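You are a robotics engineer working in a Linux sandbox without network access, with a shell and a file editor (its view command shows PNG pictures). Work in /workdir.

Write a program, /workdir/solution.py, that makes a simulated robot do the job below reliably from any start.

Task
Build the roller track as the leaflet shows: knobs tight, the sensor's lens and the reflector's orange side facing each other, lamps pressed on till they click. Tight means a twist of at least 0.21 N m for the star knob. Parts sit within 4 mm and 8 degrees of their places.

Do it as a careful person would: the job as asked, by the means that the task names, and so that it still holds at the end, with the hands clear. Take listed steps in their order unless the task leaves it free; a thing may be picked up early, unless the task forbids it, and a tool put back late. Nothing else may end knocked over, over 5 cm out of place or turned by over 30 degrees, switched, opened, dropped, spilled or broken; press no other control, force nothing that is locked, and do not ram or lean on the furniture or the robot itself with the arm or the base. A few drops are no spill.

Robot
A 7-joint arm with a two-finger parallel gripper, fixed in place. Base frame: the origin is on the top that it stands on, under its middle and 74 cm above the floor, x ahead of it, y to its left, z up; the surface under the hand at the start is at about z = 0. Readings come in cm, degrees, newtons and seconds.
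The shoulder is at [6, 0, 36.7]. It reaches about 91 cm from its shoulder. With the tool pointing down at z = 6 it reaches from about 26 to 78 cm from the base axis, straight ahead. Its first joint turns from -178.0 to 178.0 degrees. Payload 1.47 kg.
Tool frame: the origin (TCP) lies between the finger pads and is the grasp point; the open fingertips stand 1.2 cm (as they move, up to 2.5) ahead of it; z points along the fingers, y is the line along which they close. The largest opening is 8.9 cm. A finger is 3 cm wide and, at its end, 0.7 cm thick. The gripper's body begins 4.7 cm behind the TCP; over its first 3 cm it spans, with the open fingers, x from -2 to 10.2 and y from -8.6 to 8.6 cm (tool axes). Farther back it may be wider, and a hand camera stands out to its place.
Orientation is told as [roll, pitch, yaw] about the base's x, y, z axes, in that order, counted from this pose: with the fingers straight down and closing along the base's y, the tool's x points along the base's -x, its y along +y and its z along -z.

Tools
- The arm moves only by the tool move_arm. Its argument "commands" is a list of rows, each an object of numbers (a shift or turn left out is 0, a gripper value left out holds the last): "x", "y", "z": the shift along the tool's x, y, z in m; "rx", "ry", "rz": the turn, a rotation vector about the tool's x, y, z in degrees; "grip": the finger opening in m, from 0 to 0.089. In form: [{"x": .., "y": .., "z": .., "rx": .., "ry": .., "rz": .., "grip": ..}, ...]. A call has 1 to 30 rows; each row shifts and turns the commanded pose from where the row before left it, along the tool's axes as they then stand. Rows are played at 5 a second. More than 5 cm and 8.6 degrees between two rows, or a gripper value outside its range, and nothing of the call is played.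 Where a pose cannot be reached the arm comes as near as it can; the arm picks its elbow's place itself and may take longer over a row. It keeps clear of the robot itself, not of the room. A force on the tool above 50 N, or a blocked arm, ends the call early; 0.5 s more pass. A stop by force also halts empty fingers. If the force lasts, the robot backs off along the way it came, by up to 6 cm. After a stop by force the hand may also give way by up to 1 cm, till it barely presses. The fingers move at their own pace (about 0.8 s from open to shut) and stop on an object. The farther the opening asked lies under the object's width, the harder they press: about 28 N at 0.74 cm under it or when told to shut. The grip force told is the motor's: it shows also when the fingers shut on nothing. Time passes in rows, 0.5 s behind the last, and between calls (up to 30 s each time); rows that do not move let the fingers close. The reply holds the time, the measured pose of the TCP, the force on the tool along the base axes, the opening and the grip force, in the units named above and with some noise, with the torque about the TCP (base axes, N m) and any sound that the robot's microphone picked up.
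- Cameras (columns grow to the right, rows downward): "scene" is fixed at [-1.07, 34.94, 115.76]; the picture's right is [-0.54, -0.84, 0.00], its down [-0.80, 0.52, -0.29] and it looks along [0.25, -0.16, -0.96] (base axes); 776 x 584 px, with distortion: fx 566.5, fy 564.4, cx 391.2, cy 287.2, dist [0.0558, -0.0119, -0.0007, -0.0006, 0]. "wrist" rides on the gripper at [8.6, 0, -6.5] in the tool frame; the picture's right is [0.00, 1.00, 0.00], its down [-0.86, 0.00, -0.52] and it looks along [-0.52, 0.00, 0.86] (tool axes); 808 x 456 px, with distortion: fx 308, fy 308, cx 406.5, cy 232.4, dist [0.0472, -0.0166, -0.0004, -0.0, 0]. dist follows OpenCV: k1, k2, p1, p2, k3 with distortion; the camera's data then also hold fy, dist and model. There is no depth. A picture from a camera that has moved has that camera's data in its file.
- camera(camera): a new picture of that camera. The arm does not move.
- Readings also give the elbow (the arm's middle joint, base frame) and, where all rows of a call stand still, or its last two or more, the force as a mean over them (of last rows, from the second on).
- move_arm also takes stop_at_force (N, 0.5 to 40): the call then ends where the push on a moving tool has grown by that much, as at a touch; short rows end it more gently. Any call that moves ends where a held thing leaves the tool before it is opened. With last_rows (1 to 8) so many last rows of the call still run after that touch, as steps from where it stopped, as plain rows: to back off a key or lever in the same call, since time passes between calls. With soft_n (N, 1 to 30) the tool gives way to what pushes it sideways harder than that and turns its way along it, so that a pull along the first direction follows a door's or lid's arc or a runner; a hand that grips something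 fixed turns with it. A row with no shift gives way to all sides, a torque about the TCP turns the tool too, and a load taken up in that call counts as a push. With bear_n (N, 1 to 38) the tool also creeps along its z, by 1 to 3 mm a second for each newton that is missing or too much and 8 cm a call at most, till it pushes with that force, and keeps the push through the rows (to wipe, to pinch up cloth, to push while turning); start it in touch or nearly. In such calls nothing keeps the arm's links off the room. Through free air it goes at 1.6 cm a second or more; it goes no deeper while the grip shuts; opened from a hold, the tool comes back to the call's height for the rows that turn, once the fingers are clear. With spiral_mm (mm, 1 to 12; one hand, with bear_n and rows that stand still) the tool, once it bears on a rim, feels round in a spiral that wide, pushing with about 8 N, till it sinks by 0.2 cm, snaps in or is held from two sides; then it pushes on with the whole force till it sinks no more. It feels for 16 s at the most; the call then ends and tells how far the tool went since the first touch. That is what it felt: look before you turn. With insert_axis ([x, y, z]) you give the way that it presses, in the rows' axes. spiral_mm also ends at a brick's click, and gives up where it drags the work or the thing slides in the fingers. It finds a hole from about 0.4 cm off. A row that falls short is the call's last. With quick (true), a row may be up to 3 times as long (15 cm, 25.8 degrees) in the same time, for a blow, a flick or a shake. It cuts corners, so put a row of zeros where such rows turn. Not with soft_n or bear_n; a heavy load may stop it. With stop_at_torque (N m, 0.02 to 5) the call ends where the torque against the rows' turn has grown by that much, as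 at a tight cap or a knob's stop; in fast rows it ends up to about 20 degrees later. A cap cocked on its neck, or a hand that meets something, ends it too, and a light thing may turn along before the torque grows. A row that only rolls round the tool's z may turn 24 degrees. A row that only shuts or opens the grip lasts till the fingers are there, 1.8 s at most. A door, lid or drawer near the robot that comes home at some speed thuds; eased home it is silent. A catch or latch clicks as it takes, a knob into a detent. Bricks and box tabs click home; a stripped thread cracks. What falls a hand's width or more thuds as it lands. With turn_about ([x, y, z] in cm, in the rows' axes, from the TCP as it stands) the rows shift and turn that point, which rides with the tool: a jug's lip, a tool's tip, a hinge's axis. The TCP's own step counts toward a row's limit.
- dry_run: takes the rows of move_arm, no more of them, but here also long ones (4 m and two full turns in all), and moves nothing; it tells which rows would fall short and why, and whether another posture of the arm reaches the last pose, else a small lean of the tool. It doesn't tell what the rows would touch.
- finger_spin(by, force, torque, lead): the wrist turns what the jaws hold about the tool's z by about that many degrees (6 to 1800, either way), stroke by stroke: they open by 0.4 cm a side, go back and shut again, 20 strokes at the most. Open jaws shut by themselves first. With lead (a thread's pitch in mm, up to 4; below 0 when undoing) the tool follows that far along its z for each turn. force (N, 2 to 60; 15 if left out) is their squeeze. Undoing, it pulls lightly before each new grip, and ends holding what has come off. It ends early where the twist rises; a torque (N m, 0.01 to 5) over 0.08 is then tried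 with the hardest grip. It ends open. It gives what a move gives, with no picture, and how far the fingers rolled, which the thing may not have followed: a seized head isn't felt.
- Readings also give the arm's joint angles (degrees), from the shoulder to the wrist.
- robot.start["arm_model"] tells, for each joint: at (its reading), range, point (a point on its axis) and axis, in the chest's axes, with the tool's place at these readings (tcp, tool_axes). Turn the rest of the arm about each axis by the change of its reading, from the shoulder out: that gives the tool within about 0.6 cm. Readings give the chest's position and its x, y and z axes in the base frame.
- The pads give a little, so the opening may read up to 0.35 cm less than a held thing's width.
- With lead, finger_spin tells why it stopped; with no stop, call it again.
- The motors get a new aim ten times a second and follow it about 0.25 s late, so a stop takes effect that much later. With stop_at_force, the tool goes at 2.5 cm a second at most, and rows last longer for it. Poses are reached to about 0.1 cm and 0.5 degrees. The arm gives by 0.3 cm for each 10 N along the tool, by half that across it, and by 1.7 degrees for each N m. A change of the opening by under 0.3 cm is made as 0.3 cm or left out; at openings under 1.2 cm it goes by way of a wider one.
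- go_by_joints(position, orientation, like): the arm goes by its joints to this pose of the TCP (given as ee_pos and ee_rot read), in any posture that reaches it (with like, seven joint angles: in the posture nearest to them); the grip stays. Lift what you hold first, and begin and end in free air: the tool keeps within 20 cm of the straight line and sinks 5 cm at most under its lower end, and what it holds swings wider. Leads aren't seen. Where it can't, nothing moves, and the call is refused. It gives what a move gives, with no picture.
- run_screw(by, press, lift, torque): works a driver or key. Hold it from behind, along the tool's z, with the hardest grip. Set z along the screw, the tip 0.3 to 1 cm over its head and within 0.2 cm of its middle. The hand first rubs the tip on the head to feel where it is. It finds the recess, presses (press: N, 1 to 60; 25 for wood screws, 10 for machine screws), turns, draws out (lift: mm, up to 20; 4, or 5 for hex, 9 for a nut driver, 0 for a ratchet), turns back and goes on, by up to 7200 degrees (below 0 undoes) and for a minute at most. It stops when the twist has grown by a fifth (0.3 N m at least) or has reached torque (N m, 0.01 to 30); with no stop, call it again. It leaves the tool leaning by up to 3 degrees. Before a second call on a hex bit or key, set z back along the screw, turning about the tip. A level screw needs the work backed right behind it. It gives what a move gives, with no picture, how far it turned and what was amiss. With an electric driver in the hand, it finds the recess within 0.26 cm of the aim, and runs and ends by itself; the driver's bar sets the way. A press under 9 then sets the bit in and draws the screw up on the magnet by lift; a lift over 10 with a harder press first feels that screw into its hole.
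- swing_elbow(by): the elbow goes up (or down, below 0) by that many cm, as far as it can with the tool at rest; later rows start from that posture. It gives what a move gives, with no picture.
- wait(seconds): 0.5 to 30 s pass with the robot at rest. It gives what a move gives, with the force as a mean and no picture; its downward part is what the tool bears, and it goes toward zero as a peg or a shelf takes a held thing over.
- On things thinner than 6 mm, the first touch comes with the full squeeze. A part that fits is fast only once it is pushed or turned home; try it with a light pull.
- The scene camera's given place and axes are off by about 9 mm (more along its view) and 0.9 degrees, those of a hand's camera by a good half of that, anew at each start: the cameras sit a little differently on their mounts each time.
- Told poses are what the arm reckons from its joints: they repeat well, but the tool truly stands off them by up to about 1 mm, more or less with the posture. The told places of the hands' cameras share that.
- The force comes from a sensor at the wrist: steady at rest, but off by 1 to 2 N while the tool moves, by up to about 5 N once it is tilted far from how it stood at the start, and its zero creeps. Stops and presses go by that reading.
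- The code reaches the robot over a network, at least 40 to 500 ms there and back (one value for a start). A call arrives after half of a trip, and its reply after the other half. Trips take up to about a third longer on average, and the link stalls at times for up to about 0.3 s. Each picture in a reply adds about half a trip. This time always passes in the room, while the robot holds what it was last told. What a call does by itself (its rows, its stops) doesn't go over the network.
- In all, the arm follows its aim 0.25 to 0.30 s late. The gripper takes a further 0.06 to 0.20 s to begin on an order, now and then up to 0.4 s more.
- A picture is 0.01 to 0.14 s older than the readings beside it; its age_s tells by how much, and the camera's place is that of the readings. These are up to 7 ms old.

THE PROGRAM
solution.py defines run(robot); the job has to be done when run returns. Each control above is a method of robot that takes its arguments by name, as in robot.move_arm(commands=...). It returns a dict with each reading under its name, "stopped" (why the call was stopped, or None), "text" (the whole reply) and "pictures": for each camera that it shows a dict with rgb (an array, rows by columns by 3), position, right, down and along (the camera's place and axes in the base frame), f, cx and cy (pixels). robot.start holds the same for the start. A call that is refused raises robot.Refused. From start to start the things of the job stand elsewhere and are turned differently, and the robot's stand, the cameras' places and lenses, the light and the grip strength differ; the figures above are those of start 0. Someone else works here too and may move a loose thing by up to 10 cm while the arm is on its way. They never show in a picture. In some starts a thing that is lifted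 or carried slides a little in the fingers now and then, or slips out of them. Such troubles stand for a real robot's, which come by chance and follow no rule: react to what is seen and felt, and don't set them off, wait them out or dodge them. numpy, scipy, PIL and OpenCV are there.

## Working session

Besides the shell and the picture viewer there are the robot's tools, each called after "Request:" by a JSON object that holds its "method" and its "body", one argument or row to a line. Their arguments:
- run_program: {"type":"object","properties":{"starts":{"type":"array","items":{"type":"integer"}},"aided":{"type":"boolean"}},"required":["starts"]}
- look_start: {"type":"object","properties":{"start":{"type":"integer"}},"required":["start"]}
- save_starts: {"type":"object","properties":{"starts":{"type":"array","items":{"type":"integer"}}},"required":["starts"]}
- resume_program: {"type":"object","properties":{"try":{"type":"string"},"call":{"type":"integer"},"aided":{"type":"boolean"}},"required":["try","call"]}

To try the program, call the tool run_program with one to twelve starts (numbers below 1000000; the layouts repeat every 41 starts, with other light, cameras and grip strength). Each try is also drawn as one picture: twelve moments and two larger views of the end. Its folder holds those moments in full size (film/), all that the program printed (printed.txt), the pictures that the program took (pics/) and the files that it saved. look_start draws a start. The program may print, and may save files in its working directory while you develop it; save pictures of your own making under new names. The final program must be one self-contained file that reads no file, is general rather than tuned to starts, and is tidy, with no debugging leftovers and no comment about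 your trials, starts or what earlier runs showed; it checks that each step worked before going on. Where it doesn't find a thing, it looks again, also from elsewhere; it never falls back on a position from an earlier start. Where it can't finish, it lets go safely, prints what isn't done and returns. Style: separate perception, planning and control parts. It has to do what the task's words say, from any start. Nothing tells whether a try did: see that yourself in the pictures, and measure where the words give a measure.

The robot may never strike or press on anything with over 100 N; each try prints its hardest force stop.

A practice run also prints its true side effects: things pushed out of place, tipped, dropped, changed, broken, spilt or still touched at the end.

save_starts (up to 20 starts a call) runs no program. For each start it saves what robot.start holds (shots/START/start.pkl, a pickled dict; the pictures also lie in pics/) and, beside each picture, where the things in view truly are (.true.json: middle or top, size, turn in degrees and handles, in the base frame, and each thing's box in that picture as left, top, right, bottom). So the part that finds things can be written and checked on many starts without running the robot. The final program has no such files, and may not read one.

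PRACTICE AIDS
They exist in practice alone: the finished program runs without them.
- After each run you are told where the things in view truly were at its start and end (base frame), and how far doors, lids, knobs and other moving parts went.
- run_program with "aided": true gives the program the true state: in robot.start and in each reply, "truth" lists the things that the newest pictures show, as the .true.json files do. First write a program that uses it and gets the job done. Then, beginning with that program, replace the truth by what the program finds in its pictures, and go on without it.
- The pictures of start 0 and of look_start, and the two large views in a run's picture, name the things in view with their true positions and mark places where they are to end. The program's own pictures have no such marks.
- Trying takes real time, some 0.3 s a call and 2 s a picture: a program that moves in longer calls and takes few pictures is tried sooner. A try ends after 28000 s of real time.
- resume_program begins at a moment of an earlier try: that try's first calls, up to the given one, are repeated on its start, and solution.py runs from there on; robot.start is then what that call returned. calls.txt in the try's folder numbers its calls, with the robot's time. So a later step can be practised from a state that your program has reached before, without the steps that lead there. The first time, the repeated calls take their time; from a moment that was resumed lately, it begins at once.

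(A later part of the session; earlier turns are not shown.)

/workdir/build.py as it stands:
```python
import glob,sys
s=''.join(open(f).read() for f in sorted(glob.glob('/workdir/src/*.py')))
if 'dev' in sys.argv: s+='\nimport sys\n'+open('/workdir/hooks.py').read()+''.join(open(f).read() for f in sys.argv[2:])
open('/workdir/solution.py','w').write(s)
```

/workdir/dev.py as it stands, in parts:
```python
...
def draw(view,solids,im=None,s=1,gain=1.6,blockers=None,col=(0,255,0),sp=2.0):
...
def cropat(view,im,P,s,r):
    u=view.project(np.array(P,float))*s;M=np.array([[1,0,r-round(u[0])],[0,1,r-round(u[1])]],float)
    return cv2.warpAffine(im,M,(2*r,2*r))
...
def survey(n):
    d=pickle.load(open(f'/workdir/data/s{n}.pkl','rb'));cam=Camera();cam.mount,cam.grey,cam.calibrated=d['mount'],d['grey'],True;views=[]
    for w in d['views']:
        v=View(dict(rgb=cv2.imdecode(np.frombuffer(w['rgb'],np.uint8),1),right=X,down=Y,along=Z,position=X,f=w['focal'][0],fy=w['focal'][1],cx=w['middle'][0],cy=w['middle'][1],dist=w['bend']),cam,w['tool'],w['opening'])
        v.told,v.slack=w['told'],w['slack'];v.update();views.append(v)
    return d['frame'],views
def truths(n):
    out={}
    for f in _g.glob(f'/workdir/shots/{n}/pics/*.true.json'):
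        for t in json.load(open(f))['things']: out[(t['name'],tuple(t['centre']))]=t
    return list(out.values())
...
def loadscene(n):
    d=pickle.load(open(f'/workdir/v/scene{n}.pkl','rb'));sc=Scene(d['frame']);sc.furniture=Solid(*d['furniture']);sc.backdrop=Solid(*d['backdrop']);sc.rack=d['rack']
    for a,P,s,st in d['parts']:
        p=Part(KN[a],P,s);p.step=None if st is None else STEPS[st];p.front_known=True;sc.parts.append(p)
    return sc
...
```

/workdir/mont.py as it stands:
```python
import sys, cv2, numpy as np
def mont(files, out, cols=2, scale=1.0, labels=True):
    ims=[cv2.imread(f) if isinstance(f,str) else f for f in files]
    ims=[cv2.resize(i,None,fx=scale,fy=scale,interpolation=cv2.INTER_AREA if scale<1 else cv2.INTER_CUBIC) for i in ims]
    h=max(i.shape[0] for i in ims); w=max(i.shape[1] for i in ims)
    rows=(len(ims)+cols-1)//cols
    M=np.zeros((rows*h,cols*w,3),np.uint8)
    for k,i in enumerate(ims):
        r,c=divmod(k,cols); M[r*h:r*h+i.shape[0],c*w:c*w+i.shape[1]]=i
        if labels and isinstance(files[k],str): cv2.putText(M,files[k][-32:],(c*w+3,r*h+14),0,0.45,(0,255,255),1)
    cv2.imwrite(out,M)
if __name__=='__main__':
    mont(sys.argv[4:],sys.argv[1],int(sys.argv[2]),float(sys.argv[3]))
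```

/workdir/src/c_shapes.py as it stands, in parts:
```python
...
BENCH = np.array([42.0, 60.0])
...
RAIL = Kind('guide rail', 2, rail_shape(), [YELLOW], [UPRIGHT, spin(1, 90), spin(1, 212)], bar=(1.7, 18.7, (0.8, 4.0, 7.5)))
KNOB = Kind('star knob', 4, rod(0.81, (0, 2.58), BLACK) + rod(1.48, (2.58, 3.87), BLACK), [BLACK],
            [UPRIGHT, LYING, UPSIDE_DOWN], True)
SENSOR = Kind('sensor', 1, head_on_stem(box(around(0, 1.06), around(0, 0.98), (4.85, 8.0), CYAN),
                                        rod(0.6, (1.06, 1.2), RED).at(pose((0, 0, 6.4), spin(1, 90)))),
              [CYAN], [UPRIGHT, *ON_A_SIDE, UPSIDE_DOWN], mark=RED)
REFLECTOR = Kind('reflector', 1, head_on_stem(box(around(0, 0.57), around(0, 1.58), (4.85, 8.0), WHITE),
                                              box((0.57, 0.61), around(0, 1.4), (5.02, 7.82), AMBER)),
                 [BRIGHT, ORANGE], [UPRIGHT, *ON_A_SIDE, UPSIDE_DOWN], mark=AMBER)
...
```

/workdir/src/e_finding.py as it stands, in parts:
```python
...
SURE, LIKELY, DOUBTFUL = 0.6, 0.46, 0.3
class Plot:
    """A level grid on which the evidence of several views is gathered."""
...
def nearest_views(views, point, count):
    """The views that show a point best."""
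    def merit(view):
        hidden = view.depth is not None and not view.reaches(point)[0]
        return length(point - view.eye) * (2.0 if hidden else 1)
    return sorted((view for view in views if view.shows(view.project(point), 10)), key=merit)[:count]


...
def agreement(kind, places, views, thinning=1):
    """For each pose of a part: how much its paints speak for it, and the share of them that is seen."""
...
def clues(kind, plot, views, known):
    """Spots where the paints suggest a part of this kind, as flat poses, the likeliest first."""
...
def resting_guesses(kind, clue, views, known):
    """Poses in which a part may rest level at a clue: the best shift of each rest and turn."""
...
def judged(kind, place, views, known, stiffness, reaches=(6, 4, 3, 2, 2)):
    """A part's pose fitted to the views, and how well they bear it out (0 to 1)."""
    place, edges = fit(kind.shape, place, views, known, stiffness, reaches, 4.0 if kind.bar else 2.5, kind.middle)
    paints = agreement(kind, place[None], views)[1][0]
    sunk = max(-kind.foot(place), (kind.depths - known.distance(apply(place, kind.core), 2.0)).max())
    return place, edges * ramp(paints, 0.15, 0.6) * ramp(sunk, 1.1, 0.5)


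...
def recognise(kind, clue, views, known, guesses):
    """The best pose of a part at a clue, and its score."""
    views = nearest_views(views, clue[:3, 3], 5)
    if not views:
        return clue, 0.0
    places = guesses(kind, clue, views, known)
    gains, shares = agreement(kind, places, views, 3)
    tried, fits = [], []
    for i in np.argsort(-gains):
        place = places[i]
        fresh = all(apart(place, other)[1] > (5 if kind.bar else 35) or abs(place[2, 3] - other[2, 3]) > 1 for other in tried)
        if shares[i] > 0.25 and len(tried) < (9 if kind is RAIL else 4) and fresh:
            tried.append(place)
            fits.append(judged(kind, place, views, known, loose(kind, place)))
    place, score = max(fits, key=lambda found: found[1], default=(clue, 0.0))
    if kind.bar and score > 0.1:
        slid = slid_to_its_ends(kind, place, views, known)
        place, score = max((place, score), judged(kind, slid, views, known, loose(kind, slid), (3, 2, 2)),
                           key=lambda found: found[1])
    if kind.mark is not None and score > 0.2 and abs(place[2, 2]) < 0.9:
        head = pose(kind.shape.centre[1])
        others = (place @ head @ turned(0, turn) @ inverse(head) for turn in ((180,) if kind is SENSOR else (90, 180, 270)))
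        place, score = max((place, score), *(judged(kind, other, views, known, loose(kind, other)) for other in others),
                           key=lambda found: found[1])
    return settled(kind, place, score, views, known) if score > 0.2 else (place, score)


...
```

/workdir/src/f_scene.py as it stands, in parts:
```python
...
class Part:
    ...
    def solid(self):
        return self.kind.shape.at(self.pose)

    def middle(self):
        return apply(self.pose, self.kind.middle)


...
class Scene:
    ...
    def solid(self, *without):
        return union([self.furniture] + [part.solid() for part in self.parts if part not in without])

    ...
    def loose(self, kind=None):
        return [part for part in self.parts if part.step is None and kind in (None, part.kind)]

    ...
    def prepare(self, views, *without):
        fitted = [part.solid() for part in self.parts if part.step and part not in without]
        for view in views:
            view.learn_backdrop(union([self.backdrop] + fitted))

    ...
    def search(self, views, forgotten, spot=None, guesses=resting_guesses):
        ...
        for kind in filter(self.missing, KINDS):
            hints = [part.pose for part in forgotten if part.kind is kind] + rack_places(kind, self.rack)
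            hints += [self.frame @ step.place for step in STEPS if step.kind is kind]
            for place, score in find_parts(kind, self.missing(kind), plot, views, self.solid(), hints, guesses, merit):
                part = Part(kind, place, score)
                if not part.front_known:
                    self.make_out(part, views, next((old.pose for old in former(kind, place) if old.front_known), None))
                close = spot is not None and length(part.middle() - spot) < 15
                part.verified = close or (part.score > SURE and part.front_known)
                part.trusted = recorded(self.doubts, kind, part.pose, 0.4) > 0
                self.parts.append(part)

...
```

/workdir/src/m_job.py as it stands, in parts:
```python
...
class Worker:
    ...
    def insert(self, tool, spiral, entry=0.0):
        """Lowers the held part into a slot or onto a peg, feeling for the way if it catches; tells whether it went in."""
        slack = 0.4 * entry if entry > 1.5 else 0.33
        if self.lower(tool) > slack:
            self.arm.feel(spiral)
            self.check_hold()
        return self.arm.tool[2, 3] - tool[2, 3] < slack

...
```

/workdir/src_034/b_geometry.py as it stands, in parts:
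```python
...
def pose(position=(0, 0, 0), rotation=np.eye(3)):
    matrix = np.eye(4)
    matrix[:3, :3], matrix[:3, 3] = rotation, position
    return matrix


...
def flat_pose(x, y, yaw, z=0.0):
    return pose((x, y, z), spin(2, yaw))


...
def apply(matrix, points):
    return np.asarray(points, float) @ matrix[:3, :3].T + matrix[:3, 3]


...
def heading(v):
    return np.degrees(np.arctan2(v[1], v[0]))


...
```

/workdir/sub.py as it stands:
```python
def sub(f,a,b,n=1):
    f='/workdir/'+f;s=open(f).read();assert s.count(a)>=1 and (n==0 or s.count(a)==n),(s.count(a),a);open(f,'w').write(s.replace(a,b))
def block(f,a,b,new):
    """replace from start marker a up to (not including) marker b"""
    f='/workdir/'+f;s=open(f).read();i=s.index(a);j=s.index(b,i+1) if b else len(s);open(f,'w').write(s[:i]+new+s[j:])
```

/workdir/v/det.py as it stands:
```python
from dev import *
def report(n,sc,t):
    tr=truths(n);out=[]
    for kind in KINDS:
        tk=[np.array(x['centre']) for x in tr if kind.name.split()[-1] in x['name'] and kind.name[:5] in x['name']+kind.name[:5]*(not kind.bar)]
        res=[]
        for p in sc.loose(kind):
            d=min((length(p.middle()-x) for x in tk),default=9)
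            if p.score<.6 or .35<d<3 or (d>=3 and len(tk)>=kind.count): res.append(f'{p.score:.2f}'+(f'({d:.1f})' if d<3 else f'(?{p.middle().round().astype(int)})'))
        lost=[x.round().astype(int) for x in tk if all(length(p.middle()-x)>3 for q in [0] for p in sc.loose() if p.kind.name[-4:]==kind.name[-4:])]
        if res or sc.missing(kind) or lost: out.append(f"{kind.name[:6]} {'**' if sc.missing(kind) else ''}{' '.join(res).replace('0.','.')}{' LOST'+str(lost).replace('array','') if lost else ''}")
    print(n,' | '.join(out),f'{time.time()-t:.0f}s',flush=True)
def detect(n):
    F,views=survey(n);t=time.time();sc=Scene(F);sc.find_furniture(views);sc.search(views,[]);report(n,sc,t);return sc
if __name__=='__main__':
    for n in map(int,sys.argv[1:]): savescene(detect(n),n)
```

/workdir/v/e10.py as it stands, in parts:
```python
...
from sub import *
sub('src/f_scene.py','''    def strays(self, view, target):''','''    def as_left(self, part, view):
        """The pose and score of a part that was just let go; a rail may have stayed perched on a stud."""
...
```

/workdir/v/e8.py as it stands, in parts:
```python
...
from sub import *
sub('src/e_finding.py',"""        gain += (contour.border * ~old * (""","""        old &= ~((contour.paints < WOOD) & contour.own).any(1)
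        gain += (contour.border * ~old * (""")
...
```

```bash
cd /workdir && cat dev.py | head -90; cat > v/t20.py <<'EOF'
from dev import *
sc=loadscene(9);F,views=survey(9)
for p in sc.parts:
    if p.kind in(REFLECTOR,SENSOR): print(p.kind.name,p.middle().round(2),p.pose[:3,:3].round(2).tolist(),p.score,p.front_known)
print([ (t['name'],t['centre']) for t in truths(9) if 'refl' in t['name'] or 'sens' in t['name']])
EOF
./py v/t20.py
```

```text
"""dev helpers: from dev import * gives all of src"""
import glob as _g, pickle, json, sys, os, time
for _f in sorted(_g.glob('/workdir/src/*.py')):
    exec(compile(open(_f).read(),_f,'exec'),globals())
from mont import mont
np.set_printoptions(precision=2,suppress=True,linewidth=170)
def loadpic(f):
    c=json.load(open(f.replace('.png','.json')));c['rgb']=cv2.imread(f)[:,:,::-1];return c
def draw(view,solids,im=None,s=1,gain=1.6,blockers=None,col=(0,255,0),sp=2.0):
    if im is None:
        im=cv2.convertScaleAbs(np.ascontiguousarray(view.rgb[:,:,::-1]),alpha=gain); im=cv2.resize(im,None,fx=s,fy=s,interpolation=cv2.INTER_CUBIC)
    for so in solids:
        c=Contour(so,view,blockers,sp)
        for u in c.pixels:
            x,y=int(round((u[0]+.5)*s-.5)),int(round((u[1]+.5)*s-.5))
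            im[max(y,0):y+1+(s>1),max(x,0):x+1+(s>1)]=col
    return im
def cropat(view,im,P,s,r):
    u=view.project(np.array(P,float))*s;M=np.array([[1,0,r-round(u[0])],[0,1,r-round(u[1])]],float)
    return cv2.warpAffine(im,M,(2*r,2*r))
def loadsurvey(f):
    s=pickle.load(open(f,'rb'));cam=Camera();views=[]
    for v in s['views']:
        p=dict(v['pic']);p['rgb']=cv2.imdecode(np.frombuffer(p['rgb'],np.uint8),1)
        w=View(p,cam,opening=v['opening']);w.tool=w.told@inverse(s['seat']);w.tag=v['tag'];views.append(w)
    cam.balance([w.rgb for w in views]);return cam,views
def ortho(views,F,z=0,xr=(-50,50),yr=(-75,75),res=.2):
    xs=np.arange(xr[1],xr[0],-res);ys=np.arange(yr[1],yr[0],-res)
    P=apply(F,np.stack(np.meshgrid(xs,ys,[z],indexing='ij'),-1)[:,:,0]);acc=np.zeros(P.shape);best=np.full(P.shape[:2],1e9)
    for v in views:
        u=v.project(P);d=np.linalg.norm(P-v.eye,axis=-1);ok=v.shows(u)&((u[...,1]<290)|(abs(u[...,0]-404)<110));d[~ok]=1e9
        m=d<best;acc[m]=sample(v.image(),u)[m];best=np.minimum(best,d)
    return np.ascontiguousarray(np.clip(acc[:,:,::-1]*140,0,255).astype(np.uint8))
NS=(1,3,4,5,6,8,9,12,19,22,26,28)
def survey(n):
    d=pickle.load(open(f'/workdir/data/s{n}.pkl','rb'));cam=Camera();cam.mount,cam.grey,cam.calibrated=d['mount'],d['grey'],True;views=[]
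    for w in d['views']:
        v=View(dict(rgb=cv2.imdecode(np.frombuffer(w['rgb'],np.uint8),1),right=X,down=Y,along=Z,position=X,f=w['focal'][0],fy=w['focal'][1],cx=w['middle'][0],cy=w['middle'][1],dist=w['bend']),cam,w['tool'],w['opening'])
        v.told,v.slack=w['told'],w['slack'];v.update();views.append(v)
    return d['frame'],views
def truths(n):
    out={}
    for f in _g.glob(f'/workdir/shots/{n}/pics/*.true.json'):
        for t in json.load(open(f))['things']: out[(t['name'],tuple(t['centre']))]=t
    return list(out.values())
KN={k.name:k for k in KINDS}
def loadstate(run,call=None,tag='*'):
    fs=sorted(_g.glob(f'/workdir/runs/{run}/state/*_{tag}.pkl'));f=[x for x in fs if call is None or int(os.path.basename(x)[:4])<=call][-1]
    d=pickle.load(open(f,'rb'));sc=None
    if 'frame' in d:
        sc=Scene(d['frame']);sc.furniture=Solid(*d['furniture']);sc.backdrop=Solid(*d['backdrop']);sc.rack=d['rack']
        for a,P,s,st in d['parts']:
            p=Part(KN[a],P,s);p.step=None if st is None else STEPS[st];p.front_known=True;sc.parts.append(p)
        d['held']=None if d['held'] is None else sc.parts[d['held']];d['grip']=d['grip'] and Grip(*d['grip'])
    return d,sc
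def loadviews(run,c0,c1):
    """views taken at calls c0..c1"""
    fs=sorted(_g.glob(f'/workdir/runs/{run}/state/*_look.pkl'));out=[];cam=Camera();cam.calibrated=True
    last=pickle.load(open(fs[-1],'rb'));cam.mount=last['mount'];cam.grey=last['grey']
    for i,f in enumerate(fs):
        if c0<=int(os.path.basename(f)[:4])<=c1:
            d=pickle.load(open(f,'rb'));v=View(loadpic(sorted(_g.glob(f'/workdir/runs/{run}/pics/*_wrist.png'),key=lambda n:int(os.path.basename(n).split('_')[0]))[i+2]),cam,d['view']['tool'],d['view']['opening']);v.told=d['view']['told'];v.update();v.call=d['call'];v.truth=d['truth'];out.append(v)
    return out
def savescene(sc,n):
    pickle.dump(dict(frame=sc.frame,furniture=sc.furniture.fields(),backdrop=sc.backdrop.fields(),rack=sc.rack,held=None,grip=None,parts=[(p.kind.name,p.pose,p.score,p.step and STEPS.index(p.step)) for p in sc.parts]),open(f'/workdir/v/scene{n}.pkl','wb'))
def loadscene(n):
    d=pickle.load(open(f'/workdir/v/scene{n}.pkl','rb'));sc=Scene(d['frame']);sc.furniture=Solid(*d['furniture']);sc.backdrop=Solid(*d['backdrop']);sc.rack=d['rack']
    for a,P,s,st in d['parts']:
        p=Part(KN[a],P,s);p.step=None if st is None else STEPS[st];p.front_known=True;sc.parts.append(p)
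    return sc
PAL={BLUE:(200,80,20),CYAN:(220,170,40),YELLOW:(20,190,230),ORANGE:(20,120,240),RED:(30,30,210),GREEN:(50,160,40),WOOD:(100,160,210),PAPER:(230,240,245),BLACK:(50,50,50),WHITE:(250,250,250),METAL:(170,170,170),PLAIN:(120,120,120)}
def render(solid,eye,at,size=(500,400),f=700):
    eye,at=np.array(eye,float),np.array(at,float);z=unit(at-eye);x=unit(np.cross(z,Z+1e-3*X));y=np.cross(z,x)
    u,v=np.meshgrid(np.arange(size[0])-size[0]/2,np.arange(size[1])-size[1]/2);rays=unit(u[...,None]*x+v[...,None]*y+f*z).reshape(-1,3)
    im=np.zeros((len(rays),3))
    for i in range(0,len(rays),20000):
        d,p,n=solid.cast(eye,rays[i:i+20000]);c=np.array([PAL[k] for k in solid.paint])[p]*(.65+.35*(n@unit(np.array([.3,.5,.8]))))[:,None];c[p<0]=(200,205,200);im[i:i+20000]=c
    return im.reshape(size[1],size[0],3).astype(np.uint8)
sensor [ 12.1  -26.89   4.  ] [[-0.5, -0.86, 0.0], [0.86, -0.5, 0.0], [0.0, 0.0, 1.0]] 0.76116888184313 True
reflector [ 14.5  -30.09   4.27] [[0.12, -0.99, 0.03], [-0.94, -0.11, 0.31], [-0.3, -0.07, -0.95]] 0.7187063030980493 True
[('parcel sensor', [12.1, -27.0, 4.0]), ('reflector', [16.3, -31.1, 4.0])]
```

```bash
cd /workdir && cat > v/t20.py <<'EOF'
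from dev import *
sc=loadscene(9);F,views=survey(9)
p=sc.loose(REFLECTOR)[0];sc.prepare(views)
vs=nearest_views(views,p.middle(),6);T=flat_pose(16.3,-31.1,8)
ims=[]
for v in vs:
    im=draw(v,[p.solid()],s=3,sp=4.0);ims.append(cropat(v,im,p.middle(),3,160))
cv2.imwrite('v/a.png',np.concatenate([np.concatenate(ims[:3],1),np.concatenate((ims[3:]+[ims[0]*0]*3)[:3],1)]))
for yaw in(8,188): 
    T=flat_pose(16.3,-31.1,yaw);r=judged(REFLECTOR,T,vs[:5],sc.solid(p),loose(REFLECTOR,T));print(r[1],r[0][:3,3],agreement(REFLECTOR,r[0][None],vs[:5]))
print(agreement(REFLECTOR,p.pose[None],vs[:5]))
known=sc.solid(p,*sc.loose(KNOB));plot=Plot(sc.frame,*(BENCH-2))
for c in clues(REFLECTOR,plot,views,known)[:10]:
    r=recognise(REFLECTOR,c,views,known,resting_guesses);print(c[:3,3],apply(r[0],REFLECTOR.middle),r[0][2,2],r[1])
EOF
./py v/t20.py
```

```text
0.12081853512477272 [ 16.37 -31.07   0.08] (array([-5.95]), array([0.38]))
0.2963708537944868 [ 16.35 -31.07   0.07] (array([5.91]), array([0.52]))
(array([15.95]), array([0.6]))
[-2.96 66.54  6.4 ] [-2.2  65.73  4.09] 0.9980500905944775 0.181030680267378
[26.04 46.55  6.4 ] [24.08 43.84  0.62] 0.011052612518026259 0.03508094935274894
[ -4.43 -27.46   2.4 ] [ -7.09 -29.97   0.31] -0.06819156845458961 0.081546067955277
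[27.05 44.55  7.6 ] [24.53 42.32  1.01] -0.05479150587371217 0.03394078072828118
[-7.46 66.54  1.  ] [-7.18 68.88  0.7 ] -0.0014795584862227246 0.10683569822013589
[27.05 42.55  6.4 ] [25.75 38.89  3.64] 0.007133792114443901 0.07376013669303548
[ -7.42 -48.96   2.4 ] [ -7.93 -51.92   0.45] 0.11316316159294107 0.24254391219917676
[37.54 48.06  6.41] [37.74 50.04  0.69] 0.07137623551153034 0.023832839880591126
[ 16.07 -30.95   7.6 ] [ 14.54 -30.04   4.28] -0.9511163131088375 0.7187063030980493
[38.55 43.56  6.4 ] [37.19 41.54  4.02] -0.047945120064160615 0.06273207928978977
```

View /workdir/v/a.png

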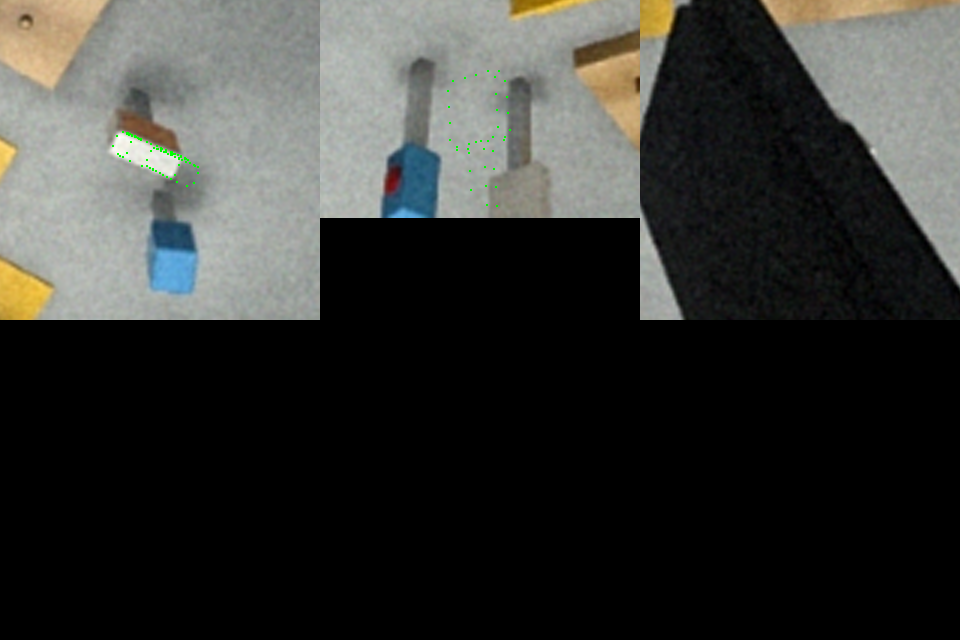

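```bash
cd /workdir && cat > v/t21.py <<'EOF'
from dev import *
sc=loadscene(9);F,views=survey(9)
p=sc.loose(REFLECTOR)[0];sc.prepare(views)
vs=nearest_views(views,p.middle(),5)
for yaw in(-82,98): 
    T=flat_pose(16.3,-31.1,yaw);r=judged(REFLECTOR,T,vs[:5],sc.solid(p),loose(REFLECTOR,T));print(r[1],r[0][:3,3],agreement(REFLECTOR,r[0][None],vs[:5]))
known=sc.solid(p,*sc.loose(KNOB));clue=pose((16.07,-30.95,7.6))
vs=nearest_views(views,clue[:3,3],5);pl=resting_guesses(REFLECTOR,clue,vs,known);g,s=agreement(REFLECTOR,pl,vs,3)
for i in np.argsort(-g)[:14]: print(round(g[i],1),round(s[i],2),apply(pl[i],REFLECTOR.middle),pl[i][2,:3],round(heading(pl[i][:3,0])))
EOF
./py v/t21.py
```

```text
0.43044561409707083 [ 16.34 -31.05   0.03] (array([8.08]), array([0.54]))
0.3478634913017361 [ 16.34 -31.04   0.03] (array([0.53]), array([0.46]))
4.5 0.67 [ 17.04 -29.56   0.59] [-1. -0.  0.] 118
4.5 0.67 [ 12.32 -30.39   0.59] [-1. -0.  0.] -62
4.4 0.72 [ 13.24 -28.65   1.58] [ 0. -1.  0.] -120
4.3 0.71 [ 12.74 -29.12   1.58] [0. 1. 0.] 80
4.2 0.7 [ 17.63 -29.44   1.58] [ 0. -1.  0.] 100
4.2 0.72 [ 17.94 -31.31   1.58] [ 0. -1.  0.] 60
4.0 0.68 [ 16.07 -30.93   4.  ] [0. 0. 1.] 100
3.9 0.69 [ 16.66 -31.03   4.  ] [0. 0. 1.] 80
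3.8 0.68 [ 16.06 -30.93   4.  ] [0. 0. 1.] 120
3.8 0.64 [ 17.46 -27.42   0.59] [-1. -0.  0.] 158
3.7 0.66 [ 15.1  -29.54   4.  ] [ 0.  0. -1.] 80
3.7 0.67 [ 17.46 -29.96   1.58] [ 0. -1.  0.] 80
3.5 0.62 [ 14.27 -27.77   0.59] [-1. -0.  0.] -142
3.5 0.66 [ 13.98 -31.54   1.58] [0. 1. 0.] 140
```

```bash
cd /workdir && cat > v/e11.py <<'EOF'
import sys; sys.path.insert(0,'/workdir')
from sub import *
sub('src/e_finding.py','''    tried, fits = [], []
    for i in np.argsort(-gains):
''','''    tried, fits, order = [], [], np.argsort(-gains)
    standing = [i for i in order if kind.mark is not None and places[i][2, 2] > 0.99][:1]
    for i in standing + list(order):
''')
sub('src/e_finding.py','''len(tried) < (9 if kind is RAIL else 4) and fresh''','''len(tried) < (9 if kind is RAIL else 4 + len(standing)) and fresh''')
sub('src/f_scene.py','''                part.verified = close or (part.score > SURE and part.front_known)
''','''                plain = kind.mark is None or (part.front_known and part.pose[2, 2] > 0.99)
                part.verified = close or (plain and part.score > SURE)
''')
EOF
python3 v/e11.py; ./py v/det.py 9 & ./py v/det.py 25; wait; python3 build.py dev
```

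```text
9  27s
25 end st .51(.1) | red la .69(?[ 42 -29   3]) | reflec .50(.1) 34s
```

```bash
cd /workdir && sed -i 's/^_CAP=.*/_CAP=2800/' probes/fault.py && python3 build.py dev probes/fault.py && cp -r src src_036 && (nohup nice -n 19 ./py v/bench.py 0 1 > v/bench.out 2>&1 &)
```

```text
(no output)
```

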